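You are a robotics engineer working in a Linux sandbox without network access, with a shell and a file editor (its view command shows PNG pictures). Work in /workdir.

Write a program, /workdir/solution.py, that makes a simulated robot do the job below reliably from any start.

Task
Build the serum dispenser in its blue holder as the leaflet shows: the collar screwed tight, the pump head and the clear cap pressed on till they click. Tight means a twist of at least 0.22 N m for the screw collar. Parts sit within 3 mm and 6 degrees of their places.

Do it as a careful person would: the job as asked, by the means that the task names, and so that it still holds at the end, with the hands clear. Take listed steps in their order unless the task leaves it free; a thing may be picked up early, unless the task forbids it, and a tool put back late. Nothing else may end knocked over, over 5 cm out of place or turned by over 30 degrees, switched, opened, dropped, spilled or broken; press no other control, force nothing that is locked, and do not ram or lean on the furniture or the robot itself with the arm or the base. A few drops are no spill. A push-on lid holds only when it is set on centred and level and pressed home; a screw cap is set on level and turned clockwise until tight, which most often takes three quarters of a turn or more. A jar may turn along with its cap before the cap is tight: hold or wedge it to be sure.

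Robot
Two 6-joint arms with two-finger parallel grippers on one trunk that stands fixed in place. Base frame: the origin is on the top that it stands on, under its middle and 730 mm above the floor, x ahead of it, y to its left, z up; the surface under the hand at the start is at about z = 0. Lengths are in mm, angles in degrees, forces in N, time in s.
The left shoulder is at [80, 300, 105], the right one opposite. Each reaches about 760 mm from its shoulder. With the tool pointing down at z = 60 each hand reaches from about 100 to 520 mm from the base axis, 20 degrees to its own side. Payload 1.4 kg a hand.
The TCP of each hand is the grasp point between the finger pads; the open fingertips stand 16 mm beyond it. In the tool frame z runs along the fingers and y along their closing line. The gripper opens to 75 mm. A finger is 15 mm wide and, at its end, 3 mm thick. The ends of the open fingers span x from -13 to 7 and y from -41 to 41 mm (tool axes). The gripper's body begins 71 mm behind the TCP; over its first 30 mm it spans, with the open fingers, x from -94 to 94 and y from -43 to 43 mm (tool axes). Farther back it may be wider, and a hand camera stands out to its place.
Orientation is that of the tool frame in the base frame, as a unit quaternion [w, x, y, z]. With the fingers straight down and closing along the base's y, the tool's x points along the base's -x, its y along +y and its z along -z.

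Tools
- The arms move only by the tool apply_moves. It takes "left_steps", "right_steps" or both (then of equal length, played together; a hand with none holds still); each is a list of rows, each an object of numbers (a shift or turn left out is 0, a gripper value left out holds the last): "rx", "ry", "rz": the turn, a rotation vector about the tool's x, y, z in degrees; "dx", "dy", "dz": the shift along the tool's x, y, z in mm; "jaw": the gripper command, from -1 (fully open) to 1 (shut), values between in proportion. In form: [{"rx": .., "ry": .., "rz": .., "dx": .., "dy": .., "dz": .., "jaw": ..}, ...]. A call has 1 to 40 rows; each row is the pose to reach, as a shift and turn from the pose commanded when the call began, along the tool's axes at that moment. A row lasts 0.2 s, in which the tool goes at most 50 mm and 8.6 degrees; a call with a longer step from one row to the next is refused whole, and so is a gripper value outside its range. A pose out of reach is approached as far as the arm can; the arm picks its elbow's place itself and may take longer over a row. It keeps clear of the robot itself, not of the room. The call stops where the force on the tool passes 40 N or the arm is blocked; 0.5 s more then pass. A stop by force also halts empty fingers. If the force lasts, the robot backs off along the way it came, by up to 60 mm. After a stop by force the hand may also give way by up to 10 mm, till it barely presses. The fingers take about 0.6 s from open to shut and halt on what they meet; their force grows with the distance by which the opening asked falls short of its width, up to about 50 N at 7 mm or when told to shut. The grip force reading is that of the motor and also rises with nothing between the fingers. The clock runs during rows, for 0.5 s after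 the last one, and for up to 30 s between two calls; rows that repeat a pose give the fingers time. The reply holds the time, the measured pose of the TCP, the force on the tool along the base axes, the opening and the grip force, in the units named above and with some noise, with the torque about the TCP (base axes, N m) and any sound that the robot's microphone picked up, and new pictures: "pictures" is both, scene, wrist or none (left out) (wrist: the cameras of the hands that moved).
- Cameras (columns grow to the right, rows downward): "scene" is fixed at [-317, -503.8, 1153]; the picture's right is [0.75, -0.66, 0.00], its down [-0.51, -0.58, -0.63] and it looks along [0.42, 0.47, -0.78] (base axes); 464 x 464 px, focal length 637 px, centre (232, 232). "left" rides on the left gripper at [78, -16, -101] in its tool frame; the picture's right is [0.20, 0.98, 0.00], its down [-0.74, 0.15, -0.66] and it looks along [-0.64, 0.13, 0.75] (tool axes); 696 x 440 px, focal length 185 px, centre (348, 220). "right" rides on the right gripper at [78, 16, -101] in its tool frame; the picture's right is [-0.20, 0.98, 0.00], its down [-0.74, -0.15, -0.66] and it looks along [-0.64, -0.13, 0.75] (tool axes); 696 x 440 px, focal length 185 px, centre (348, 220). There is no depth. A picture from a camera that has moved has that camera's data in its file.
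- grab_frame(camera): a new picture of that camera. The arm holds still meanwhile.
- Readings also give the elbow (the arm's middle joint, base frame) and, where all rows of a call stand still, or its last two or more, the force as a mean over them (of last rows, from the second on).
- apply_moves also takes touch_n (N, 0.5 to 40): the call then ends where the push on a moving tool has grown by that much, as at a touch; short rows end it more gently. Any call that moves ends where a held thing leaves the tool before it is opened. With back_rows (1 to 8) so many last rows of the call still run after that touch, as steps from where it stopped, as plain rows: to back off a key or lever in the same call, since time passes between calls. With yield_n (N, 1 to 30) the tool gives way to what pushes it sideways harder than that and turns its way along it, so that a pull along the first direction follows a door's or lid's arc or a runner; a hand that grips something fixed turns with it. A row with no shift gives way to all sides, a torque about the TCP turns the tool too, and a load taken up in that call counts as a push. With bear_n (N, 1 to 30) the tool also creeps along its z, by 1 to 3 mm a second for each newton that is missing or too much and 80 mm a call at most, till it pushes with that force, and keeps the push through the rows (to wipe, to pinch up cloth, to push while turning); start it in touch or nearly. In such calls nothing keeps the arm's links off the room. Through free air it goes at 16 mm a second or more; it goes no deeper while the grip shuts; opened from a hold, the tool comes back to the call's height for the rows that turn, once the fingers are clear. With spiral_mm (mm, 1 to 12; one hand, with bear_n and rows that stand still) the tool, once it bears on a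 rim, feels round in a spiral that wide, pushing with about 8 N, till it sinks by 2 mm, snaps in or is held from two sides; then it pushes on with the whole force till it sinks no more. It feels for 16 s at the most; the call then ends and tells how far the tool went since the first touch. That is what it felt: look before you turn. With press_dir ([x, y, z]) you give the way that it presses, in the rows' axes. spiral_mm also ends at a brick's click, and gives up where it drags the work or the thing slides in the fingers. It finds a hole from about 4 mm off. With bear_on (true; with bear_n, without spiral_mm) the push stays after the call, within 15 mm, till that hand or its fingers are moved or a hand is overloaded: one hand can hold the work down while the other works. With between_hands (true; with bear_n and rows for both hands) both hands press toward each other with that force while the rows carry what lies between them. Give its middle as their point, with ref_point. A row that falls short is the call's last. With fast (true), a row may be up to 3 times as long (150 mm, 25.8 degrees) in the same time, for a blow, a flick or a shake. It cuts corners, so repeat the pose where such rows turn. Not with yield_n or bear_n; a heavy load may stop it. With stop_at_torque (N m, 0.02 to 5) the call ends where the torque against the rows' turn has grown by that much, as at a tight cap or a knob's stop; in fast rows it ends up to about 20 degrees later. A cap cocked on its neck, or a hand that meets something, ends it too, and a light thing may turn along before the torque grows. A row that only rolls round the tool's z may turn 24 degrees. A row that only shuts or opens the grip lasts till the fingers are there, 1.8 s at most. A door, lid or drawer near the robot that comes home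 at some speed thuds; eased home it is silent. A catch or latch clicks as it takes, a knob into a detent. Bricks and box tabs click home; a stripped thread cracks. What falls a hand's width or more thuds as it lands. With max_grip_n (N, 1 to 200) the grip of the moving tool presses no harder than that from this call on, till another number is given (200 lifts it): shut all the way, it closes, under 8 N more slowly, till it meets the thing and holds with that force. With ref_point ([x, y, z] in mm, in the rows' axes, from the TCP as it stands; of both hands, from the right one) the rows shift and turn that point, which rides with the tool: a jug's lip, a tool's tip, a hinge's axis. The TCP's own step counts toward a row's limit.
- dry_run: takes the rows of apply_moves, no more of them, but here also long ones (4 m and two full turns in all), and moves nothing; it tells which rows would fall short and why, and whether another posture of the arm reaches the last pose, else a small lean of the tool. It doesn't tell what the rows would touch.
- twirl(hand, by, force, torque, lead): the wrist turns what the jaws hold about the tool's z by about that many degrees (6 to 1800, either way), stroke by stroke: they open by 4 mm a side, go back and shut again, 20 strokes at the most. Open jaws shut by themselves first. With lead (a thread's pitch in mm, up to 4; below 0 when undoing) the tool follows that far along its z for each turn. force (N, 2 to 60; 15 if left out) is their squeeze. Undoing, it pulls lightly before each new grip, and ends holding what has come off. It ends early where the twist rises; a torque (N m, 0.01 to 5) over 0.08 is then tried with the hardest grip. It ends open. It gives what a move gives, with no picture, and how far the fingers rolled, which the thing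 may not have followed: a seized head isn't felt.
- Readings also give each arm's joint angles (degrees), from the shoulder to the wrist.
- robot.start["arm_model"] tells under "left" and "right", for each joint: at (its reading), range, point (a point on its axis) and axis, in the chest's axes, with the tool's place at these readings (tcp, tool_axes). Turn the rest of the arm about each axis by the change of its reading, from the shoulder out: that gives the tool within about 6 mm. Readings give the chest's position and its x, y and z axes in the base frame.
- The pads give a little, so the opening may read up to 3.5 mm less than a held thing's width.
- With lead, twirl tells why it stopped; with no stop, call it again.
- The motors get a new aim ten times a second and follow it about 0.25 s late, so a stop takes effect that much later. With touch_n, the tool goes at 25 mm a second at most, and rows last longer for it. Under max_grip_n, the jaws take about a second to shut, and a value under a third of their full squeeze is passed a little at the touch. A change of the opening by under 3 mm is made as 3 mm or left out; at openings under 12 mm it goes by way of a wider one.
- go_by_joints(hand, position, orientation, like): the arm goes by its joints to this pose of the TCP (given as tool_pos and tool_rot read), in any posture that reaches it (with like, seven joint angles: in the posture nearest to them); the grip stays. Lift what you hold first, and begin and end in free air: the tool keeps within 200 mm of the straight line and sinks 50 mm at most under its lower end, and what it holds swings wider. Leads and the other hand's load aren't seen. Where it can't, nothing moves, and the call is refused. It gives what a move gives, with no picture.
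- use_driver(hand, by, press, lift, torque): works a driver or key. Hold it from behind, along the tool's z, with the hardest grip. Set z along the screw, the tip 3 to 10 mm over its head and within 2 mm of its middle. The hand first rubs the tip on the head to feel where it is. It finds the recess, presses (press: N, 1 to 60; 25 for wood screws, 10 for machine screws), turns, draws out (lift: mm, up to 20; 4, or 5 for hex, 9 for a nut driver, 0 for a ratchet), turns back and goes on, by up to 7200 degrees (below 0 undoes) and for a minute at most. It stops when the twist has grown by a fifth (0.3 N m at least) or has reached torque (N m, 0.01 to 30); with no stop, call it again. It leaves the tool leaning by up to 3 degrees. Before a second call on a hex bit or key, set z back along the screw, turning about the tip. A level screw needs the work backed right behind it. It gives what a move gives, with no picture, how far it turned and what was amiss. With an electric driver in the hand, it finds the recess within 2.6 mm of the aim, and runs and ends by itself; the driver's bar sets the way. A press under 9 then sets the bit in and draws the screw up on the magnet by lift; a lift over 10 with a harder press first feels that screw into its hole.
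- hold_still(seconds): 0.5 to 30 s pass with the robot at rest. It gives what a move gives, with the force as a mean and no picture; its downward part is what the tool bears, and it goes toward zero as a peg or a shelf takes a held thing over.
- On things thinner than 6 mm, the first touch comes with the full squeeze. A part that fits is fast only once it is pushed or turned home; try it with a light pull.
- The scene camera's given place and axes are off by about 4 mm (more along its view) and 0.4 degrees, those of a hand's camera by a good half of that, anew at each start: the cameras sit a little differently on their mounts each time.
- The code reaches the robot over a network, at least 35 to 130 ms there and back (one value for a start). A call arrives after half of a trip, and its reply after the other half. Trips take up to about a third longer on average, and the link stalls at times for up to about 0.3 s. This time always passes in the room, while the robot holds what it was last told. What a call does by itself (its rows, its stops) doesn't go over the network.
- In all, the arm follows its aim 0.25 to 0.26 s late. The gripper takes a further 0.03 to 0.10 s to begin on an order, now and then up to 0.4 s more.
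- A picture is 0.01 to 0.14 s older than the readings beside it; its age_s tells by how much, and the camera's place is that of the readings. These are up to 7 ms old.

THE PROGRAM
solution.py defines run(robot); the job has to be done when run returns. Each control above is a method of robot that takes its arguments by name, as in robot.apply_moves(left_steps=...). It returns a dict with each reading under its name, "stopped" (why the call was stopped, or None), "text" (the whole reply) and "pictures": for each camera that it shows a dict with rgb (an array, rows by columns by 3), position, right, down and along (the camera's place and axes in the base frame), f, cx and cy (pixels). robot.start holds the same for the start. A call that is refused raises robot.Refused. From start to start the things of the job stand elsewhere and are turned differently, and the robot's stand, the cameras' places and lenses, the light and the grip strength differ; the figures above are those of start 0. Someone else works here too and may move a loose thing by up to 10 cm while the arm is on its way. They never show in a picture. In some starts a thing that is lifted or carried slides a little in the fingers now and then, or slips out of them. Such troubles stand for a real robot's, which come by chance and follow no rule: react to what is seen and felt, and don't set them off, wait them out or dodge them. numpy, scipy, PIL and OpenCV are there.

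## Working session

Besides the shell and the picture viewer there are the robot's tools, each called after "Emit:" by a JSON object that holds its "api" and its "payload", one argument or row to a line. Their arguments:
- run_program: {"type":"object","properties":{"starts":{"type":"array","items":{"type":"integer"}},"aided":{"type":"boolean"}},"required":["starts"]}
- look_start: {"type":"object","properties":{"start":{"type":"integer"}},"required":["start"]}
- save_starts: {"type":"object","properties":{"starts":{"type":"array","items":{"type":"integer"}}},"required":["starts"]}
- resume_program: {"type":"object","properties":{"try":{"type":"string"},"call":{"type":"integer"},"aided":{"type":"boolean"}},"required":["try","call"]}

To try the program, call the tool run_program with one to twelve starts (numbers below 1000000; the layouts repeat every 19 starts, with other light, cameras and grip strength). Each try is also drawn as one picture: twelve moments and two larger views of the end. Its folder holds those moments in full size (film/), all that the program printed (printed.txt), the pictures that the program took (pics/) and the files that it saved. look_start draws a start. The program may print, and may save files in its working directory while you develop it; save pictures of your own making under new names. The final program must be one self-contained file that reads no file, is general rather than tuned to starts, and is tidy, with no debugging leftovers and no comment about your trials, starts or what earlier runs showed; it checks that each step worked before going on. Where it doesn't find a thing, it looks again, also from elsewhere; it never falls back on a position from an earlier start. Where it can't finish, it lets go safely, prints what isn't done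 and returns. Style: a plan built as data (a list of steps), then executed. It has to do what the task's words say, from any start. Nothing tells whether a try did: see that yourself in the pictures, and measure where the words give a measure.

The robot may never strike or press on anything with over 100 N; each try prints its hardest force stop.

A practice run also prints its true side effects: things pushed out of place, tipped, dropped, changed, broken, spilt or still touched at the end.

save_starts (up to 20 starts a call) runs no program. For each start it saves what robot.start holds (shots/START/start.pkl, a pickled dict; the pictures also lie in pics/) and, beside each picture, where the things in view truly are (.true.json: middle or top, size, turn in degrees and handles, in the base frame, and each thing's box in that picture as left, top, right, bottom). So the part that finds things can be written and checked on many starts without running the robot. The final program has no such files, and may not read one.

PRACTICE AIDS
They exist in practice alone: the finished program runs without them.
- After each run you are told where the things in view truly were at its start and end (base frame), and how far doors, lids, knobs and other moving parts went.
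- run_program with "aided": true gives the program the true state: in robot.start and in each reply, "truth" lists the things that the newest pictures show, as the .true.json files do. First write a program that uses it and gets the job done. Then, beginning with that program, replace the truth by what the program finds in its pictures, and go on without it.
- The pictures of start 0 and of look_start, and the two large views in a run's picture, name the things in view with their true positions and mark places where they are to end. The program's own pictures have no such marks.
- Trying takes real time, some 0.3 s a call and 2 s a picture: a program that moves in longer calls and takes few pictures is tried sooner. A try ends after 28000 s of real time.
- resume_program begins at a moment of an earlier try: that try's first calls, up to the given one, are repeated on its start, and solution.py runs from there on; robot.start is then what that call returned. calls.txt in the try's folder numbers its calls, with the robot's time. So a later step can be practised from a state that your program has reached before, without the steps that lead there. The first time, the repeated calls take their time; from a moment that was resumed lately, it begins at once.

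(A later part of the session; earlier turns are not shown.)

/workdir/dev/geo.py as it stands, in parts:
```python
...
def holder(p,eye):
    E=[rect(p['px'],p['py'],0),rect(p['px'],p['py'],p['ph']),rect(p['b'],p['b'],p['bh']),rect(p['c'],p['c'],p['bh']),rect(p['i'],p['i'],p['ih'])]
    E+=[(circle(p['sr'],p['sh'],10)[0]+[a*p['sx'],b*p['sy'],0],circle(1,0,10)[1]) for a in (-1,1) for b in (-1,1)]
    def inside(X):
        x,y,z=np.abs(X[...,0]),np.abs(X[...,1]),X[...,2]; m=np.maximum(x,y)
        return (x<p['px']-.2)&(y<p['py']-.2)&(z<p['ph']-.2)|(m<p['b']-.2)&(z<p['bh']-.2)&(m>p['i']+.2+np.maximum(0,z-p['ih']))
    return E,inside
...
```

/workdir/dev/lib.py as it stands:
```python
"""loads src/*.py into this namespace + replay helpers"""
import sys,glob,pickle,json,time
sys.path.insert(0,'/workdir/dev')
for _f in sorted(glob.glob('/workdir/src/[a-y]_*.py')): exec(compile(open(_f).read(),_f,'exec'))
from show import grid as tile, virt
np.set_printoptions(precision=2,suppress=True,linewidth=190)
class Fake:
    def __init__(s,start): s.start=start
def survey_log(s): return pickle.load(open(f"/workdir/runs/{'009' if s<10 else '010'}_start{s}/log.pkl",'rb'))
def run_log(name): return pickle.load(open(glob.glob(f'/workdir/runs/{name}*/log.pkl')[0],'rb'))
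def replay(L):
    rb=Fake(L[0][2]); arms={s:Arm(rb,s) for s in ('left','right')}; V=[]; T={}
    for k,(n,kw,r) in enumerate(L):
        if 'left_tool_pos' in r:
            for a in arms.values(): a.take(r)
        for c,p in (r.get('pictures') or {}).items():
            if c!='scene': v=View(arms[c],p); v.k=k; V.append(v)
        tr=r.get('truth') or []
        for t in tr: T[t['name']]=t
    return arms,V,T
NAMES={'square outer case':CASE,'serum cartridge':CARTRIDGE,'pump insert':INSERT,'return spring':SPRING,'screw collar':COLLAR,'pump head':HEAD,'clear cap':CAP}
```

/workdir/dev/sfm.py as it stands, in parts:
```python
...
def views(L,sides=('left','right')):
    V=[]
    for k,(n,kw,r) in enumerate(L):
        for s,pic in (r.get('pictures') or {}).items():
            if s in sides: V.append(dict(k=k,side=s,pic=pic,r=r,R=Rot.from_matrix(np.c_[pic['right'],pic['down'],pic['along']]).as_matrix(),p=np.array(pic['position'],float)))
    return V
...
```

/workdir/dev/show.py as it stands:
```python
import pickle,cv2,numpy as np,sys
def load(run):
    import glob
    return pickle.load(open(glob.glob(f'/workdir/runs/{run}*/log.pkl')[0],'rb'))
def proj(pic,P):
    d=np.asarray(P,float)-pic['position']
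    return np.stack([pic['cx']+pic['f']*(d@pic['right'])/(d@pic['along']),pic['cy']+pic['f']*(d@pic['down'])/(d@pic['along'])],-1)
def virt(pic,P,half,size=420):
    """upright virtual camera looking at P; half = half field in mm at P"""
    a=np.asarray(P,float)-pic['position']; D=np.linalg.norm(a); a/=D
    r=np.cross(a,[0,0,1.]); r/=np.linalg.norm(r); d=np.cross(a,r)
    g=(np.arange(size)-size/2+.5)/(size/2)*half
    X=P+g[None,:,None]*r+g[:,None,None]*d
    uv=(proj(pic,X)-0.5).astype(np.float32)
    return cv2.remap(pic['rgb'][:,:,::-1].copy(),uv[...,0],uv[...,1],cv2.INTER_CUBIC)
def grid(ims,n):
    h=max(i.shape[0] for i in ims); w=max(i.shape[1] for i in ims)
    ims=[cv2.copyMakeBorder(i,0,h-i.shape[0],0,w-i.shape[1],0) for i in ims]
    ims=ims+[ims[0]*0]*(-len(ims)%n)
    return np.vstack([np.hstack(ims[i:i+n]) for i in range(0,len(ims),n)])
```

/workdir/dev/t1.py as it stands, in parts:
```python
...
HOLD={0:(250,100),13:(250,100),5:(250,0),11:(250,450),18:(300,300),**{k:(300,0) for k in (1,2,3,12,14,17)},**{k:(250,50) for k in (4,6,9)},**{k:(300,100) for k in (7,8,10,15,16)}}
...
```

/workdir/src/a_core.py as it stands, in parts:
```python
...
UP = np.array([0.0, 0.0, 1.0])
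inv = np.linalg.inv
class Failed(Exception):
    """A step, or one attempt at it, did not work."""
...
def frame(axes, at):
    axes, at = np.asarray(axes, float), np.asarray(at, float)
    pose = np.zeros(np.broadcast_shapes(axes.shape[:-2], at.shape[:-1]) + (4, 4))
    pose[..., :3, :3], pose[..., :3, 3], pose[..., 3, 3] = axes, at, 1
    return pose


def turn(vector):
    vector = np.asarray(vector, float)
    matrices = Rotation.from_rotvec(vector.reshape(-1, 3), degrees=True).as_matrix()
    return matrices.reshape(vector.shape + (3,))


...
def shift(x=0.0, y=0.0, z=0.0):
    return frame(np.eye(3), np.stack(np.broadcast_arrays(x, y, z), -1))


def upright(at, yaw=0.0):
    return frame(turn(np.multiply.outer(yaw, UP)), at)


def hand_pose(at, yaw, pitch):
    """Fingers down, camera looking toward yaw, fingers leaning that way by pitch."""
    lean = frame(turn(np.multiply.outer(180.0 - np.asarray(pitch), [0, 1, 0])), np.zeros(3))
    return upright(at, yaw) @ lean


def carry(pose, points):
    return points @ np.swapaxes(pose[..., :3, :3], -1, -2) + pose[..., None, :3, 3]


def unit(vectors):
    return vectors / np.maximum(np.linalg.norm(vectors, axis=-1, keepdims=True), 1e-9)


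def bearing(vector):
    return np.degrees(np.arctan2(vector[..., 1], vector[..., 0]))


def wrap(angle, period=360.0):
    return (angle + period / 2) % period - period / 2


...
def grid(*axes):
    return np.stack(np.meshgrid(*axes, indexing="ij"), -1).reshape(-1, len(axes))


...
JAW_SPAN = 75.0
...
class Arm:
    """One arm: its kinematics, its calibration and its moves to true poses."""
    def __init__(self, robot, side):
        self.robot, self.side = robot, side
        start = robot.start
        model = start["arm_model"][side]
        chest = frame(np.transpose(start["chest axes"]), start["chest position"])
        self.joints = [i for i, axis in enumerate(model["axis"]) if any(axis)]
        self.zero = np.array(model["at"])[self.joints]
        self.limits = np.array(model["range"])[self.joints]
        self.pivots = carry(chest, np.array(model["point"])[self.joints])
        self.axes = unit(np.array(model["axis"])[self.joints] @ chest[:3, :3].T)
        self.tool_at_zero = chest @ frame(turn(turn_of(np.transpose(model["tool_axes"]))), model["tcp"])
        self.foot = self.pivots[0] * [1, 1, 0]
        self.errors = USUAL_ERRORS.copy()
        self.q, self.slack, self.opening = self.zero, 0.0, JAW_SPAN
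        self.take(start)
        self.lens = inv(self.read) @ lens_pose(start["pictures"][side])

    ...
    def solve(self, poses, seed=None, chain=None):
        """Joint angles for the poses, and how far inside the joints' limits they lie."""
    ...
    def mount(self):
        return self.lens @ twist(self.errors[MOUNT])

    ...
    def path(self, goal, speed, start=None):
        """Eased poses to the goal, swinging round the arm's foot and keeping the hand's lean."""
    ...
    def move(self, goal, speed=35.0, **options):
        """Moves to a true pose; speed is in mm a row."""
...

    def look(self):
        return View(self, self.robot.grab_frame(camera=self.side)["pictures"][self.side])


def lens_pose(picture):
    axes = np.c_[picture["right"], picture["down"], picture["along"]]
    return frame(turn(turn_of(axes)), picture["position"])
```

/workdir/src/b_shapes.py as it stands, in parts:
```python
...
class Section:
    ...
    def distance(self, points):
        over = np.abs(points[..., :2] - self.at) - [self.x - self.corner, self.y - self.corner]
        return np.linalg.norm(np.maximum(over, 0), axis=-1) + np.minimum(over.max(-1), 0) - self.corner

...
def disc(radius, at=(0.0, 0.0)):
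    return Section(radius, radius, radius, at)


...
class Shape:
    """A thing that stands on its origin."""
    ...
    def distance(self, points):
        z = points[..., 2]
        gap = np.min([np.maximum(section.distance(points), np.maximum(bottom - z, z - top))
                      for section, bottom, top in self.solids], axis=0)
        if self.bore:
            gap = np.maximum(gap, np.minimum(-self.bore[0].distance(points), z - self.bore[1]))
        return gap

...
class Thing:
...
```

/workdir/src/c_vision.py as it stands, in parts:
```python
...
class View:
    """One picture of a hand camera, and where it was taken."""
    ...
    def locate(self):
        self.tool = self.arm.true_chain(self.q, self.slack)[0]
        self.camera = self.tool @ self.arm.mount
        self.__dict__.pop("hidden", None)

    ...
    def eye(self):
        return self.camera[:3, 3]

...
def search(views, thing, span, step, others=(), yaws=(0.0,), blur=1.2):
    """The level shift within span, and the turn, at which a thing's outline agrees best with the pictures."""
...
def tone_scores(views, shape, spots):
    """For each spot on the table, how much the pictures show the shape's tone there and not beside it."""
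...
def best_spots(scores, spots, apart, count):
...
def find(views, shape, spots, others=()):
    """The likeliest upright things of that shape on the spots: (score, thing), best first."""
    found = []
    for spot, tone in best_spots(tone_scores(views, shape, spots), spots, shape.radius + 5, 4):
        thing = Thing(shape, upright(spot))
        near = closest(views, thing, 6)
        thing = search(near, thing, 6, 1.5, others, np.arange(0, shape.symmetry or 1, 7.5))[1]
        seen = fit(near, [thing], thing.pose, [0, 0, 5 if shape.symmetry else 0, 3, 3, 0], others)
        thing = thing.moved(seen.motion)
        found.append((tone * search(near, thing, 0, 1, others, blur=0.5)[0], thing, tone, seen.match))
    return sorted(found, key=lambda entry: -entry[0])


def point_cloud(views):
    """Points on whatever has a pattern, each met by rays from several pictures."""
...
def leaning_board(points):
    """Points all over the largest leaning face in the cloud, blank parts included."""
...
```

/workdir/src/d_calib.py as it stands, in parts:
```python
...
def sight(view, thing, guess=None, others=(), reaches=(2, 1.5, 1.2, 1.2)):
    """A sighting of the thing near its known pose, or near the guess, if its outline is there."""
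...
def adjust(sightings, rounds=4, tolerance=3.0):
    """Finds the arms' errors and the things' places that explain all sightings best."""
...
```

View /workdir/dev/v.png

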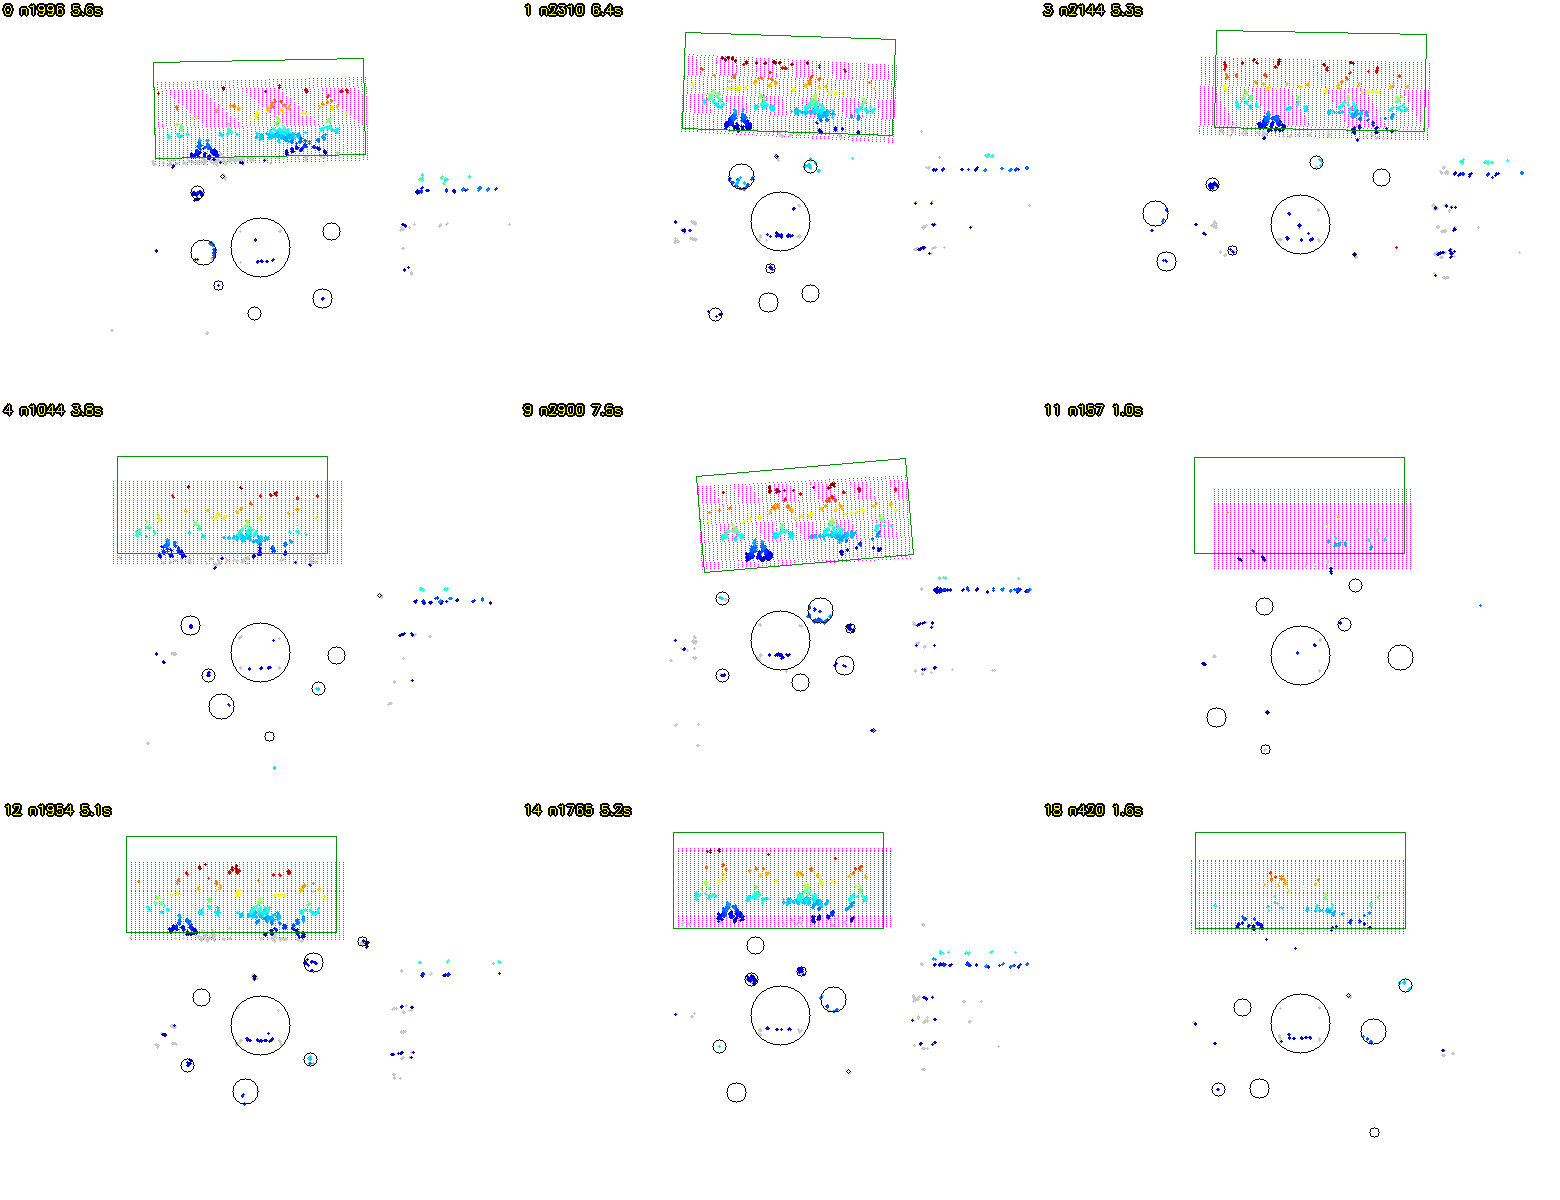

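```bash
cd /workdir; python3 - <<'E'
p='src/c_vision.py'; s=open(p).read()
s=s.replace("[0], thing, tone, seen.match))","[0], thing))")
open(p,'w').write(s)
p='src/a_core.py'; s=open(p).read()
a=s.index("    def look(self):"); b=s.index("def lens_pose")
s=s[:a].rstrip()+"\n\n\n"+s[b:]
s=s.replace("        self.foot = self.pivots[0] * [1, 1, 0]\n","        self.foot = self.pivots[0] * [1, 1, 0]\n        self.outward = np.sign(self.foot[1])\n        self.held, self.grip = None, np.eye(4)\n")
open(p,'w').write(s)
E
cat > src/e_bench.py <<'E'


# ------------------------------------------------------------------ the bench

SWEEP = (35, 0, -35, -65)       # bearings of the first look round, counted away from the other arm
# Places to look at the holder from: ahead of it, beside it, height, the hand's yaw and its pitch.
HOLDER_VIEWS = ((-20, -120, 135, -30, 10), (-40, -90, 140, 45, 15), (-90, 0, 135, 0, 35), (0, 0, 130, 0, 10),
                (40, 0, 200, 0, 30), (-40, 90, 140, -45, 15), (-20, 120, 135, 30, 10))
HOLDER_REACH = 540.0
FOUND_SCORE = 0.15
TRUNK = Shape("trunk", ((disc(55), 0, 65), (disc(28), 65, 600)), (), (), ())
SHOULDER = Shape("shoulder", ((disc(60), 0, 150),), (), (), ())


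def spots_round(middle, radius, step):
    marks = np.arange(-radius, radius + 1.0, step)
    spots = grid(marks, marks, [0.0])
    spots = spots[np.linalg.norm(spots, axis=1) <= radius] + middle * [1, 1, 0]
    return spots[spots[:, 0] > 10]


def ring_pose(arm, swing):
    """A pose high up and close to the arm's foot, clear of all that stands on the table."""
    return hand_pose(arm.foot + turn(swing * UP) @ [205, 0, 180], swing, 10)


class Bench:
    """What is known of the table: the holder, the stack in it, the loose parts and what else is in the way."""

    def __init__(self, robot):
        self.robot = robot
        self.arms = [Arm(robot, side) for side in ("left", "right")]
        self.views = [View(arm, robot.start["pictures"][arm.side]) for arm in self.arms]
        self.sightings, self.stack, self.loose = [], [], {}
        self.holder, self.clutter, self.clutter_girth = None, None, None
        self.frame = [Thing(TRUNK, np.eye(4))] + [Thing(SHOULDER, shift(*arm.foot)) for arm in self.arms]

    @property
    def things(self):
        return [self.holder, *self.stack, *self.loose.values()]

    @property
    def workers(self):
        return [arm for arm in self.arms if np.linalg.norm(self.holder.at - arm.foot) < HOLDER_REACH]

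    def look(self, arm):
        self.views.append(View(arm, self.robot.grab_frame(camera=arm.side)["pictures"][arm.side]))
        return self.views[-1]

    def sweep(self, swings):
        for arm in self.arms:
            arm.move(ring_pose(arm, bearing(arm.pose[:3, 3] - arm.foot)))
        for arm in self.arms:
            for swing in swings:
                arm.move(ring_pose(arm, swing * arm.outward))
                self.look(arm)
            arm.move(ring_pose(arm, 25 * arm.outward))

    def spot_holder(self, view, spots, yaws):
        """The holder as one picture shows it, to a camera that is not yet calibrated."""
        for spot, _ in best_spots(tone_scores([view], HOLDER, spots), spots, 60, 3):
            score, guess = search([view], Thing(HOLDER, upright(spot)), 18, 3, yaws=yaws, blur=1.8)
            sighting = sight(view, self.holder, guess, reaches=(5, 4, 3, 2, 1.5, 1.2, 1.2))
            if score > 0.3 and sighting:
                return sighting
        return None

    def find_holder(self):
        for swings in (SWEEP, (80, 55, 15, -15, -50, -80)):
            self.sweep(swings)
            seen = [self.spot_holder(view, spots_round(view.eye, 480, 6), np.arange(-90, 90, 6.0))
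                    for view in self.views]
            poses = np.array([s.view.camera @ s.seen for s in seen if s]).reshape(-1, 4, 4)
            votes = (np.linalg.norm(poses[:, None, :3, 3] - poses[:, :3, 3], axis=2) < 60).sum(1)
            if len(poses) and votes.max() >= 2:
                best = poses[votes.argmax()]
                self.holder = Thing(HOLDER, upright(best[:3, 3] * [1, 1, 0], bearing(best[:3, 0])))
                return
        raise Failed("the blue holder was not found")

    def circle_holder(self, arm):
        swing = bearing(self.holder.at - arm.foot)
        for ahead, beside, height, yaw, pitch in HOLDER_VIEWS:
            at = self.holder.at + turn(swing * UP) @ [ahead, beside, height]
            poses = hand_pose(at, swing + yaw, pitch + np.arange(0, 25, 8))
            eyes = (poses @ arm.mount)[:, :3, 3]
            good = (arm.solve(poses)[1] > 4) & (np.hypot(*(eyes - arm.foot)[:, :2].T) > 90) & (eyes[:, 2] > 125)
            if good.any():
                arm.move(poses[good.argmax()])
                self.look(arm)
        arm.move(ring_pose(arm, 25 * arm.outward))

    def calibrate(self, rounds=3):
        """Adjusts arms and places to the sightings; the stack goes with the holder."""
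        before = self.holder.pose
        adjust(self.sightings, rounds)
        for thing in self.stack:
            thing.pose = self.holder.pose @ inv(before) @ thing.pose
        for view in self.views:
            view.locate()

    def sight_all(self, views, things):
        seen = (sight(view, thing, others=self.things) for view in views for thing in things
                if np.linalg.norm(view.eye - thing.at) < 420)
        return [sighting for sighting in seen if sighting]

    def free_spots(self, middle, radius):
        spots = spots_round(middle, radius, 3)
        return spots[np.min([thing.distance(spots + UP) for thing in self.things], axis=0) > 3]

    def survey(self, shapes):
        """Finds the holder, calibrates the arms on it, then finds the parts and maps what else stands there."""
        self.find_holder()
        for arm in self.workers:
            self.circle_holder(arm)
        self.views = [view for view in self.views if view.arm in self.workers]
        yaws = bearing(self.holder.pose[:3, 0]) + np.arange(-12, 13, 3.0)
        seen = (self.spot_holder(view, spots_round(self.holder.at, 75, 4), yaws) for view in self.views)
        self.sightings = [sighting for sighting in seen if sighting]
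        for rounds in (8, 4, 4):
            if len(self.sightings) < 4:
                raise Failed("the holder was not seen well enough to calibrate the arms")
            self.calibrate(rounds)
            self.sightings = self.sight_all(self.views, [self.holder])
        for shape in shapes:
            found = find(self.views, shape, self.free_spots(self.holder.at, 380), self.things)
            if found and found[0][0] > FOUND_SCORE:
                self.loose[shape] = found[0][1]
        for _ in range(2):
            self.sightings = self.sight_all(self.views, self.things)
            self.calibrate()
        self.map_clutter()

    def map_clutter(self):
        """Keeps the leaflet's face, and a column under every other point that belongs to no part."""
        cloud = point_cloud(self.views)
        cloud = cloud[(cloud[:, 2] > 8) & (np.min([t.distance(cloud) for t in self.things + self.frame], axis=0) > 12)]
        board = leaning_board(cloud)
        rest = cloud[(cKDTree(board).query(cloud)[0] > 20) & (cloud[:, 2] < 170)]
        columns = np.concatenate([rest * [1, 1, share] for share in (0.2, 0.4, 0.6, 0.8, 1)])
        self.clutter = cKDTree(np.r_[board, columns, [[0, 0, -999]]])
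        self.clutter_girth = np.r_[np.zeros(len(board)), np.tile(2 + 0.3 * rest[:, 2], 5), 0]
E
cat > src/f_plan.py <<'E'


# ------------------------------------------------------------------ keeping clear

# The hand as balls (x, y, z, radius) in its tool frame; a finger's y counts from its inner face.
FINGER_BALLS = np.array([(2, 1.5, 12, 4), (2, 3, 4, 6), (-8, 3, 4, 6), (1, 5, -8, 7), (-10, 5, -8, 7), (-20, 5, -8, 6),
                         (0, 7, -22, 9), (-16, 7, -22, 9), (-32, 7, -22, 9),
                         (-4, 12, -40, 14), (-28, 12, -40, 14), (-52, 12, -40, 14)], float)
BODY_BALLS = np.r_[grid([-84, -58, -32, -8], [-35, 0, 35], [-74], [19]),
                   [(-50, 0, -115, 45), (-45, 0, -160, 42), (-45, 0, -205, 42), (20, 0, -125, 18), (52, 0, -122, 18)]]
CAMERA_BALL = np.array([7.0, 0, -4, 23])
SAFE_GAP = 18.0


def hand_balls(arm, opening):
    fingers = [(FINGER_BALLS + [0, opening / 2, 0, 0]) * [1, side, 1, 1] for side in (-1, 1)]
    return np.concatenate([*fingers, BODY_BALLS, [CAMERA_BALL + np.r_[arm.mount[:3, 3], 0]]])


def part_balls(shape, grip):
    """A held part as balls in the tool frame."""
    rims = np.concatenate([section.rim(z)[0][::4] for section, *ends in shape.solids for z in ends])
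    return np.c_[carry(grip, rims), np.ones(len(rims))]


def clearance(bench, poses, balls, ignore=()):
    """For each pose of the tool, the smallest gap between the balls and anything that stands on the table."""
    middles = carry(poses, balls[:, :3])
    gaps, nearest = bench.clutter.query(middles, eps=0.2)
    gaps = gaps - bench.clutter_girth[nearest]
    for thing in bench.things + bench.frame:
        if thing not in ignore:
            gaps = np.minimum(gaps, thing.distance(middles))
    gaps = np.minimum(gaps, np.where(balls[:, 2] < -50, middles[..., 2], np.inf))
    return (gaps - balls[:, 3]).min(-1)


def crowding(gap):
    return (np.maximum(SAFE_GAP - gap, 0) / 6) ** 2


def strain(room):
    """The cost of working near the end of the arm's reach."""
    return np.where(room > 1, (np.maximum(12 - room, 0) / 6) ** 2, np.inf)


def route(bench, arm, goal, ignore=()):
    """Poses to pass on the way to the goal: up and inward as far as is needed to keep clear."""
    start = arm.pose
    balls = hand_balls(arm, arm.width if arm.held else arm.opening)
    if arm.held:
        balls = np.r_[balls, part_balls(arm.held, arm.grip)]
    ends = clearance(bench, np.array([start, goal]), balls, ignore)
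    best = (np.inf, [goal])
    for height, radius in grid([0, 70, 100, 130, 160, 180, 200, 225], [900, 420, 340, 260]):
        stops = []
        for pose in (start, goal):
            reach = (pose[:3, 3] - arm.foot) * [1, 1, 0]
            lifted = shift(z=max(height - pose[2, 3], 0)) @ pose
            while arm.solve(lifted)[1] < 2 and lifted[2, 3] > pose[2, 3]:
                lifted = shift(z=-min(15, lifted[2, 3] - pose[2, 3])) @ lifted
            inward = -unit(reach) * max(np.linalg.norm(reach) - radius, 0)
            stops.append([lifted, shift(*inward[:2], max(height - pose[2, 3], 0)) @ pose])
        stops = [start, *stops[0], *stops[1][::-1], goal]
        stops = [b for a, b in zip(stops, stops[1:]) if not np.allclose(a, b, atol=0.01)]
        poses = np.concatenate([arm.path(b, 25, a) for a, b in zip([start] + stops, stops)] + [[goal]])
        run = np.cumsum(np.linalg.norm(np.diff(poses[:, :3, 3], axis=0, prepend=[start[:3, 3]]), axis=1))
        wanted = np.minimum(np.minimum(ends[0] + 0.15 * run, ends[1] + 0.15 * (run[-1] - run)), SAFE_GAP + 6)
        lack = max((wanted - clearance(bench, poses, balls, ignore)).max(), 0)
        cost = lack ** 2 + run[-1] / 20
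        if cost < best[0] and arm.solve(poses)[1].min() > 0:
            best = (cost, stops)
            if lack < 0.5:
                break
    return best[1]


def travel(bench, arm, goal, ignore=()):
    for stop in route(bench, arm, goal, ignore):
        if arm.move(stop, 25 if arm.held else 35):
            raise Failed(f"the {arm.side} arm was stopped on its way: {arm.reply['stopped']}")


@dataclass(frozen=True)
class Part:
    """How a part is taken and where it goes; heights are those of its foot."""
    shape: Shape
    width: float            # between the fingers
    hold_at: float          # the height on the part at which it is held
    finger_depth: float     # how far beyond the TCP the fingers hold it
    squeeze: float
    enters_at: float        # above the foot of the part below: where it first meets the stack
    released_at: float      # where the fingers let go of it
    seated_at: float        # where it belongs
    base: Shape             # the part that these heights count from

    @property
    def opening(self):
        return min(self.width + 18, JAW_SPAN)

    def hand_at(self, foot, yaw, pitch):
        return hand_pose(foot + self.hold_at * UP, yaw, pitch) @ shift(-2, 0, -self.finger_depth)

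    @property
    def hover(self):
        """How far above its grip the open hand is clear of the part."""
        return self.shape.height - self.hold_at + 16 - self.finger_depth + 18


def best_yaws(bench, arm, part, thing, lifts, pitches, ignore):
    """For each pitch, the best yaw for the hand to hold the thing at these heights over its place, and its cost."""
    swing = bearing(thing.at - arm.foot)
    yaws = swing + np.arange(-90, 91, 10.0)
    if part.shape.symmetry:
        yaws = swing + wrap(bearing(thing.pose[:3, 0]) - swing + np.arange(0, 360, part.shape.symmetry))
    poses = shift(z=np.array(lifts))[:, None, None] @ part.hand_at(thing.at, yaws, pitches[:, None])
    costs = strain(arm.solve(poses)[1].min(0)) + ((yaws - swing) / 50) ** 2
    costs += crowding(clearance(bench, poses, hand_balls(arm, part.opening), ignore).min(0))
    return yaws[costs.argmin(1)], costs.min(1)


def plan_grasp(bench, part, thing, seat):
    """The arm and the hand's pitch and yaws that take the thing and bring it to its seat most easily."""
    pitches = np.arange(0, 41, 2.5)
    lifts = [part.released_at - part.seated_at, part.enters_at - part.seated_at + 12]
    options = []
    for arm in bench.workers:
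        take, take_costs = best_yaws(bench, arm, part, thing, [0, part.hover, max(part.hover, 60)], pitches, [thing])
        put, put_costs = best_yaws(bench, arm, part, seat, lifts, pitches, [thing, bench.holder, *bench.stack])
        costs = take_costs + put_costs + (pitches / 12) ** 2
        best = costs.argmin()
        options.append((costs[best], arm, pitches[best], take[best], put[best]))
    cost, *choice = min(options, key=lambda option: option[0])
    if not np.isfinite(cost):
        raise Failed(f"the {part.shape.name} is out of reach")
    return choice
E
cat > dev/mk.sh <<'E'
#!/bin/bash
# usage: mk.sh driver.py  -> solution.py = src + hook + driver
cat /workdir/src/[a-y]_*.py /workdir/dev/hook.py /workdir/dev/$1 > /workdir/solution.py
E
chmod +x dev/mk.sh
cat > dev/hook.py <<'E'

import pickle,time as _time
class Log:
    def __init__(s,robot):
        s._r=robot; s.start=robot.start; s.Refused=robot.Refused; s.log=[('start',{},robot.start)]
    def __getattr__(s,n):
        f=getattr(s._r,n)
        def g(**kw):
            r=f(**kw); s.log.append((n,kw,r)); return r
        return g
    def save(s): pickle.dump(s.log,open('log.pkl','wb'))
np.set_printoptions(precision=2,suppress=True,linewidth=170)
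class _P(pickle.Pickler):
    def persistent_id(s,o):
        if isinstance(o,Log): return ('robot',)
        if isinstance(o,Shape): return ('shape',o.name)
class _U(pickle.Unpickler):
    def find_class(s,m,n):
        return globals()[n] if n in ('Bench','Arm','View','Thing','Sighting','Part','Job','Fit') else super().find_class(m,n)
    def persistent_load(s,p):
        return s.robot if p[0]=='robot' else next(v for v in globals().values() if isinstance(v,Shape) and v.name==p[1])
def dump(b,name):
    for v in getattr(b,'bench',b).views: v.__dict__.pop('tones',None); v.__dict__.pop('hidden',None)
    _P(open(name,'wb')).dump(b)
def undump(name,robot):
    u=_U(open(name,'rb')); u.robot=robot; return u.load()
E
cat > dev/d1.py <<'E'
def run(robot):
    robot=Log(robot); t0=_time.time()
    try:
        b=Bench(robot); b.survey([CASE,CARTRIDGE,COLLAR,HEAD,CAP,INSERT,SPRING])
        print([(t.shape.name,t.at[:2].round(1).tolist()) for t in b.things],len(robot.log)-1,_time.time()-t0); dump(b,'bench.pkl')
    finally: robot.save()
E
dev/mk.sh d1.py; cd dev; python3 - <<'E'
from lib import *
exec(open('hook.py').read())
# offline check of the survey with logged pictures
for s in (11,12):
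    L=survey_log(s); arms,V,T=replay(L); b=Bench(Fake(L[0][2])); b.arms=list(arms.values()); b.views=V; b.sweep=lambda *a:0; b.circle_holder=lambda *a:0
    t0=time.time(); b.survey([CASE,CARTRIDGE,COLLAR,HEAD,CAP,INSERT,SPRING]); print([(t.shape.name,t.at[:2].round(1).tolist()) for t in b.things],time.time()-t0)
E
```

```text
Traceback (most recent call last):
  File "<stdin>", line 6, in <module>
  File "/workdir/src/e_bench.py", line 113, in survey
    self.find_holder()
    ~~~~~~~~~~~~~~~~^^
  File "/workdir/src/e_bench.py", line 71, in find_holder
    seen = [self.spot_holder(view, spots_round(view.eye, 480, 6), np.arange(-90, 90, 6.0))
            ~~~~~~~~~~~~~~~~^^^^^^^^^^^^^^^^^^^^^^^^^^^^^^^^^^^^^^^^^^^^^^^^^^^^^^^^^^^^^^
  File "/workdir/src/e_bench.py", line 63, in spot_holder
    sighting = sight(view, self.holder, guess, reaches=(5, 4, 3, 2, 1.5, 1.2, 1.2))
  File "/workdir/src/d_calib.py", line 20, in sight
    spread = [2, 2, 2 if thing.shape.symmetry else 0, 4, 4, 4]
                         ^^^^^^^^^^^
AttributeError: 'NoneType' object has no attribute 'shape'
```

```bash
cd /workdir; sed -i 's/spread = \[2, 2, 2 if thing.shape.symmetry else 0, 4, 4, 4\]/spread = [2, 2, 2 if guess.shape.symmetry else 0, 4, 4, 4]/' src/d_calib.py; cd dev; cat > t10.py <<'E'
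from t1 import *
exec(open('/workdir/dev/hook.py').read())
for s in map(int,sys.argv[1:]):
    L=survey_log(s); arms,V,T=replay(L); b=Bench(Fake(L[0][2])); b.arms=list(arms.values()); b.sweep=lambda *a:0
    ring=[v for v in V if v.k==0 or (abs(np.hypot(*(v.tool[:2,3]-v.arm.foot[:2]))-205)<10 and abs(v.tool[2,3]-180)<12 and bearing(v.tool[:3,3]-v.arm.foot)*v.arm.outward<50)]
    b.views=list(ring); b.circle_holder=lambda a:b.views.extend(v for v in V if v.arm is a and v not in ring)
    t0=time.time(); b.survey([CASE,CARTRIDGE,COLLAR,HEAD,CAP,INSERT,SPRING])
    G=upright([*HOLD[s],0])@inv(b.holder.pose)
    print(s,len(ring),[round(float(np.linalg.norm((G@b.loose[sh].pose)[:2,3]-T[n]['centre'][:2])),1) if sh in b.loose else None for n,sh in NAMES.items()],b.holder.at[:2]-HOLD[s],len(b.sightings),round(time.time()-t0))
    del b.sweep,b.circle_holder; b.robot=None
    for a in b.arms: a.robot=None
    b.views=b.views[:0]; b.sightings=[]; dump(b,f'bench_{s}.pkl')
E
export OMP_NUM_THREADS=1 OPENBLAS_NUM_THREADS=1; (timeout 570 python3 t10.py 0 1 2 3 4 5 6 7 8 > a.txt 2>&1 &  timeout 570 python3 t10.py 9 10 11 12 13 14 15 16 17 18 > b.txt 2>&1; wait); cat a.txt b.txt
```

```text
0 10 [0.5, 0.6, 0.3, 0.1, 0.5, 0.4, 0.2] [-4.09  5.49] 107 48
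1 10 [0.3, 0.8, 0.9, 0.5, 0.2, 0.5, 0.5] [-2.63 -0.79] 111 50
2 10 [0.9, 0.6, 1.0, 0.6, 0.5, 0.5, 0.8] [-3.08 -8.04] 109 50
3 10 [1.1, 0.3, 1.1, 0.6, 0.3, 0.3, 0.3] [-9.77 -2.28] 101 47
4 10 [1.0, 0.7, 0.6, 0.8, 0.7, 0.9, 0.3] [-15.88   2.2 ] 106 51
5 10 [0.4, 0.5, 0.7, 0.6, 0.3, 0.5, 0.5] [-5.77 -0.51] 114 52
6 10 [0.6, 0.4, 0.7, 0.5, 0.5, 0.1, 0.3] [3.17 0.02] 118 54
7 10 [1.3, 0.5, 0.6, 0.7, 1.0, 0.1, 0.3] [11.12 -4.89] 90 50
8 10 [0.8, 0.6, 0.7, 0.2, 0.4, 1.0, 0.7] [ 0.39 -0.26] 104 49
9 10 [1.0, 0.9, 0.8, 1.1, 0.7, 0.8, 0.4] [ 8.79 -0.11] 111 50
10 10 [1.1, 1.8, 1.1, 1.2, 0.8, 0.3, 0.6] [12.47  1.43] 97 49
11 6 [0.9, 0.6, 0.6, 0.5, 0.8, 0.2, 0.9] [-21.27  -0.55] 65 31
12 10 [0.7, 0.3, 1.0, 0.4, 0.6, 0.6, 1.2] [-11.27  -3.  ] 109 50
13 10 [0.9, 0.7, 0.5, 0.7, 1.0, 0.4, 0.8] [-1.87 -4.44] 108 49
14 10 [1.1, 0.3, 0.7, 0.8, 1.3, 0.9, 0.2] [ 9.36 -2.23] 116 54
15 10 [0.5, 0.7, 0.8, 0.3, 0.7, 0.7, 0.5] [-7.14  0.88] 112 49
16 10 [0.6, 0.7, 0.3, 0.2, 0.4, 0.3, 0.5] [-7.4   5.52] 109 51
17 10 [0.9, 0.7, 1.1, 0.6, 0.6, 0.5, 0.1] [ 4.84 -6.41] 109 48
18 6 [0.4, 0.7, 0.3, 0.7, 0.8, 1.0, 0.9] [-6.91  1.14] 61 32
```

```bash
cd /workdir; cat > src/g_parts.py <<'E'


PARTS = {part.shape: part for part in (
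    Part(CASE, 40, 60, 4, 30, 38, 6, 6, HOLDER),
    Part(CARTRIDGE, 30, 84, 8, 30, 82, 8, 3, CASE),
    Part(INSERT, 18, 22, 11, 30, 88, 74.5, 74, CARTRIDGE),
    Part(COLLAR, 41.5, 18, 4, 30, 122.5, 76, 72, CASE),
    Part(SPRING, 12, 8.5, 10, 15, 45.5, 28, 26, INSERT),
    Part(HEAD, 22, 17, 6, 50, 45.5, 33, 33, INSERT),
    Part(CAP, 40, 30, 4, 15, 63, 24, 24, COLLAR))}
E
cd dev; cat > t11.py <<'E'
from t1 import *
exec(open('/workdir/dev/hook.py').read())
for s in map(int,sys.argv[1:]):
    b=undump(f'bench_{s}.pkl',None); out=f'{s:2d}'; t0=time.time()
    for a in b.arms: a.q=a.solve(ring_pose(a,25*a.outward))[0]
    for sh,part in PARTS.items():
        th=b.loose[sh]; base=[t for t in b.things if t.shape is part.base][0]; seat=Thing(sh,base.pose@shift(z=part.seated_at))
        try: arm,pitch,take,put=plan_grasp(b,part,th,seat)
        except Failed as e: out+=' | FAIL'; b.stack.append(seat); del b.loose[sh]; continue
        G=part.hand_at(th.at,take,pitch); U=shift(z=part.hover)@G; Hv=shift(z=part.enters_at-part.seated_at+10)@part.hand_at(seat.at,put,pitch)
        c=clearance(b,np.array([G,U]),hand_balls(arm,part.opening),[th]).min(); m=arm.solve(np.array([G,U,Hv]))[1].min()
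        arm.opening=part.opening; r1=route(b,arm,U); arm.q=arm.solve(U)[0]; arm.held=sh; arm.grip=inv(G)@th.pose; arm.width=part.width; del b.loose[sh]
        r2=route(b,arm,Hv); P=np.concatenate([arm.path(y,10,x) for x,y in zip([U]+r2,r2)])
        c2=clearance(b,P,np.r_[hand_balls(arm,part.width),part_balls(sh,arm.grip)]).min(); arm.q=arm.solve(Hv)[0]; arm.held=None; b.stack.append(seat)
        out+=f' | {arm.side[0]} p{pitch:2.0f} y{wrap(take-bearing(th.at-arm.foot)):3.0f},{wrap(put-bearing(seat.at-arm.foot)):3.0f} c{c:2.0f},{c2:2.0f} m{m:2.0f} {len(r1)}{len(r2)}'
    print(out,round(time.time()-t0))
E
export OMP_NUM_THREADS=1 OPENBLAS_NUM_THREADS=1; (timeout 570 python3 t11.py 0 1 2 3 4 5 6 7 8 > a.txt 2>&1 &  timeout 570 python3 t11.py 9 10 11 12 13 14 15 16 17 18 > b.txt 2>&1; wait); cat a.txt b.txt
```

```text
 0 | l p 0 y 27,-42 c40, 9 m16 13 | l p10 y 10,  0 c17, 9 m 8 33 | l p 5 y 10,  0 c19, 9 m15 13 | l p 5 y  0,  0 c39,16 m10 44 | l p20 y 20,  0 c16, 9 m26 33 | l p 5 y 60,  0 c20, 9 m10 34 | l p10 y  0,  0 c26, 9 m 9 44 19
 1 | l p 8 y -2,-39 c 0,-9 m12 35 | r p18 y 10,  0 c17, 9 m11 34 | r p10 y  0,  0 c23, 9 m12 15 | l p12 y 30,  0 c16,16 m10 43 | l p15 y-60,  0 c13, 9 m15 55 | r p12 y 10,  0 c17, 9 m10 53 | r p18 y  0,  0 c51, 9 m12 33 21
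 2 | r p 2 y 29, 38 c23, 9 m11 13 | r p15 y  0,  0 c39, 9 m 9 33 | l p12 y  0,  0 c41, 9 m12 13 | r p12 y 20,  0 c11,16 m13 35 | l p15 y  0,  0 c14, 9 m12 44 | r p10 y  0,  0 c44, 9 m 9 33 | r p15 y  0,  0 c43, 9 m11 45 20
 3 | l p 5 y-21,-38 c26, 9 m11 14 | r p15 y  0,  0 c54, 9 m10 35 | l p10 y  0,  0 c60, 9 m12 33 | l p12 y 30,  0 c21,16 m11 23 | l p12 y  0,  0 c39, 9 m12 54 | r p10 y  0,  0 c28, 9 m10 45 | r p15 y  0,  0 c47, 9 m12 33 19
 4 | l p 0 y-27,-36 c20, 4 m15 13 | l p12 y  0,  0 c38, 9 m10 34 | l p 2 y 40,  0 c22, 9 m11 23 | l p 8 y  0,  0 c43,16 m12 43 | r p 8 y 30,  0 c 7, 9 m 5 32 | l p40 y-60,  0 c 5, 7 m41 44 | l p10 y  0,  0 c41, 9 m 9 44 15
 5 | l p 8 y-30,-32 c55, 9 m17 13 | r p15 y  0,  0 c35, 9 m11 13 | r p 5 y  0,  0 c23, 9 m10 13 | r p10 y  0,  0 c25,16 m11 55 | r p10 y  0,  0 c31, 9 m12 33 | l p38 y-40,  0 c 6, 7 m28 22 | l p15 y  0,  0 c28, 9 m10 43 20
 6 | r p10 y 21, 28 c33, 6 m14 33 | r p18 y  0,  0 c18, 4 m 9 32 | r p10 y-10,  0 c13, 9 m11 13 | l p12 y 10,  0 c16,16 m12 33 | l p10 y 10,  0 c19, 9 m10 44 | l p12 y  0,  0 c22, 9 m12 44 | r p18 y  0,  0 c19, 9 m11 54 18
 7 | l p 5 y 33, 38 c50, 9 m13 13 | l p15 y 20,  0 c28, 9 m 8 33 | l p 8 y  0,  0 c19, 9 m11 14 | l p10 y  0,  0 c35,16 m 9 44 | l p10 y-40,  0 c16, 9 m10 44 | l p20 y  0,  0 c18, 9 m21 44 | l p15 y  0,  0 c38, 9 m 9 44 19
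 8 | l p 2 y -7, 40 c42, 7 m13 13 | l p15 y 40,  0 c19, 9 m10 32 | l p 5 y 30,  0 c17, 9 m10 23 | l p10 y  0,  0 c39,16 m11 44 | l p10 y  0,  0 c20, 9 m12 33 | l p10 y  0,  0 c25, 9 m11 44 | l p12 y 20,  0 c17, 9 m 8 33 17
 9 | r p 8 y 40, 29 c12, 8 m10 35 | l p18 y  0,  0 c67, 9 m11 13 | l p 8 y 10,  0 c16, 9 m10 13 | l p12 y  0,  0 c17,16 m11 44 | l p10 y-10,  0 c14, 5 m 9 32 | l p12 y  0,  0 c18, 9 m11 44 | l p15 y  0,  0 c13, 9 m 9 33 18
10 | r p18 y -7, 32 c41, 9 m10 14 | l p18 y  0,  0 c84, 9 m11 13 | l p 8 y  0,  0 c24, 9 m10 24 | l p15 y  0,  0 c22,16 m15 44 | l p10 y  0,  0 c49, 9 m 9 22 | l p12 y  0,  0 c30, 9 m11 44 | l p15 y  0,  0 c41, 9 m 9 34 16
11 | l p 0 y 31,-42 c40, 2 m18 13 | l p10 y  0,  0 c35, 9 m11 33 | l p 0 y  0,  0 c22, 9 m14 23 | l p 2 y  0,  0 c57,16 m11 33 | l p 2 y  0,  0 c26, 9 m12 33 | l p 2 y  0,  0 c49, 9 m11 33 | l p 8 y 20,  0 c23, 9 m10 14 9
12 | l p 5 y 23,-37 c38, 9 m13 13 | r p15 y  0,  0 c52, 9 m 9 13 | l p 8 y  0,  0 c23, 9 m10 33 | r p12 y-30,  0 c15,16 m13 44 | r p10 y 10,  0 c21, 9 m10 55 | r p22 y 30,  0 c13, 9 m28 43 | l p15 y  0,  0 c32, 9 m10 43 19
13 | l p 2 y 66,-44 c20, 9 m 9 13 | l p15 y 30,  0 c31, 9 m10 33 | l p 5 y-10,  0 c17, 9 m11 23 | l p10 y 10,  0 c15,16 m12 43 | l p 8 y  0,  0 c25, 9 m10 33 | l p10 y-30,  0 c18, 9 m12 34 | l p12 y  0,  0 c24, 9 m 9 34 18
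14 | r p 8 y -5, 39 c32, 9 m12 13 | r p20 y  0,  0 c55, 9 m13 34 | l p12 y 30,  0 c17, 9 m11 14 | r p12 y  0,  0 c36,16 m 9 44 | r p12 y  0,  0 c24, 9 m10 22 | r p12 y  0,  0 c22, 9 m 8 43 | l p20 y  0,  0 c17, 9 m11 44 20
15 | l p 0 y 11, 40 c45, 9 m13 13 | l p12 y 10,  0 c17, 9 m 8 33 | l p 5 y 20,  0 c18, 9 m12 13 | l p 8 y  0,  0 c18,16 m10 54 | l p 8 y-40,  0 c16, 9 m11 44 | l p10 y  0,  0 c24, 9 m12 44 | l p12 y  0,  0 c32, 9 m10 33 20
16 | l p 0 y 56, 41 c55, 9 m13 13 | l p12 y  0,  0 c57, 9 m10 34 | l p 5 y 20,  0 c21, 9 m14 14 | l p 8 y  0,  0 c57,16 m12 54 | l p10 y-20,  0 c14, 9 m15 33 | l p 8 y  0,  0 c 9, 9 m11 53 | l p15 y  0,  0 c28, 9 m14 44 18
17 | l p10 y 66,-41 c33, 9 m 7 13 | r p15 y  0,  0 c54, 9 m10 13 | r p 8 y 10,  0 c14, 9 m11 45 | r p10 y  0,  0 c19,16 m10 43 | r p10 y  0,  0 c48, 9 m11 33 | l p15 y  0,  0 c19, 9 m 9 32 | l p20 y  0,  0 c48, 9 m11 33 21
18 | l p 0 y  0, -0 c31, 9 m15 13 | l p12 y  0,  0 c83, 9 m10 34 | l p 2 y  0,  0 c20, 9 m12 13 | l p 5 y 50,  0 c24, 9 m10 32 | l p 5 y  0,  0 c28, 9 m11 33 | l p 8 y 40,  0 c29, 9 m12 44 | l p10 y  0,  0 c30, 9 m 9 33 13
```

```bash
cd /workdir/dev; python3 - <<'E'
from t1 import *
exec(open('/workdir/dev/hook.py').read())
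b=undump('bench_1.pkl',None); th=b.loose[CASE]; part=PARTS[CASE]; arm=b.arms[0]
G=part.hand_at(th.at,-36,8); B=hand_balls(arm,58); M=carry(G,B[:,:3]); d,i=b.clutter.query(M); g=d-b.clutter_girth[i]-B[:,3]; k=g.argmin(); print(g[k],B[k],M[k],b.clutter.data[i[k]],b.clutter_girth[i[k]])
for s in range(19):
    b=undump(f'bench_{s}.pkl',None); n=(b.clutter_girth>0).sum()//5; R=b.clutter.data[-1-n:-1]; R=R[(R[:,1]>b.holder.at[1]-250)&(R[:,2]>20)]
    print(s,np.unique((R/10).round()*10,axis=0).astype(int).tolist())
E
```

```text
-0.005647578049362778 [ 2. 32.  4.  6.] [404.88 102.67  60.  ] [385.62  78.16  61.99] 25.244584655761717
0 []
1 [[280, 180, 40], [390, 80, 80], [420, -150, 100]]
2 []
3 [[280, 290, 30], [280, 290, 40], [280, 300, 40]]
4 [[240, 60, 30], [240, 60, 40]]
5 [[680, -120, 40], [680, -110, 40]]
6 [[260, 60, 30], [410, 140, 30]]
7 []
8 [[310, 110, 30]]
9 [[320, -30, 40]]
10 [[410, 40, 110], [560, 310, 80]]
11 [[230, 450, 40]]
12 []
13 []
14 [[470, 160, 20]]
15 []
16 []
17 []
18 [[440, 310, 30]]
```

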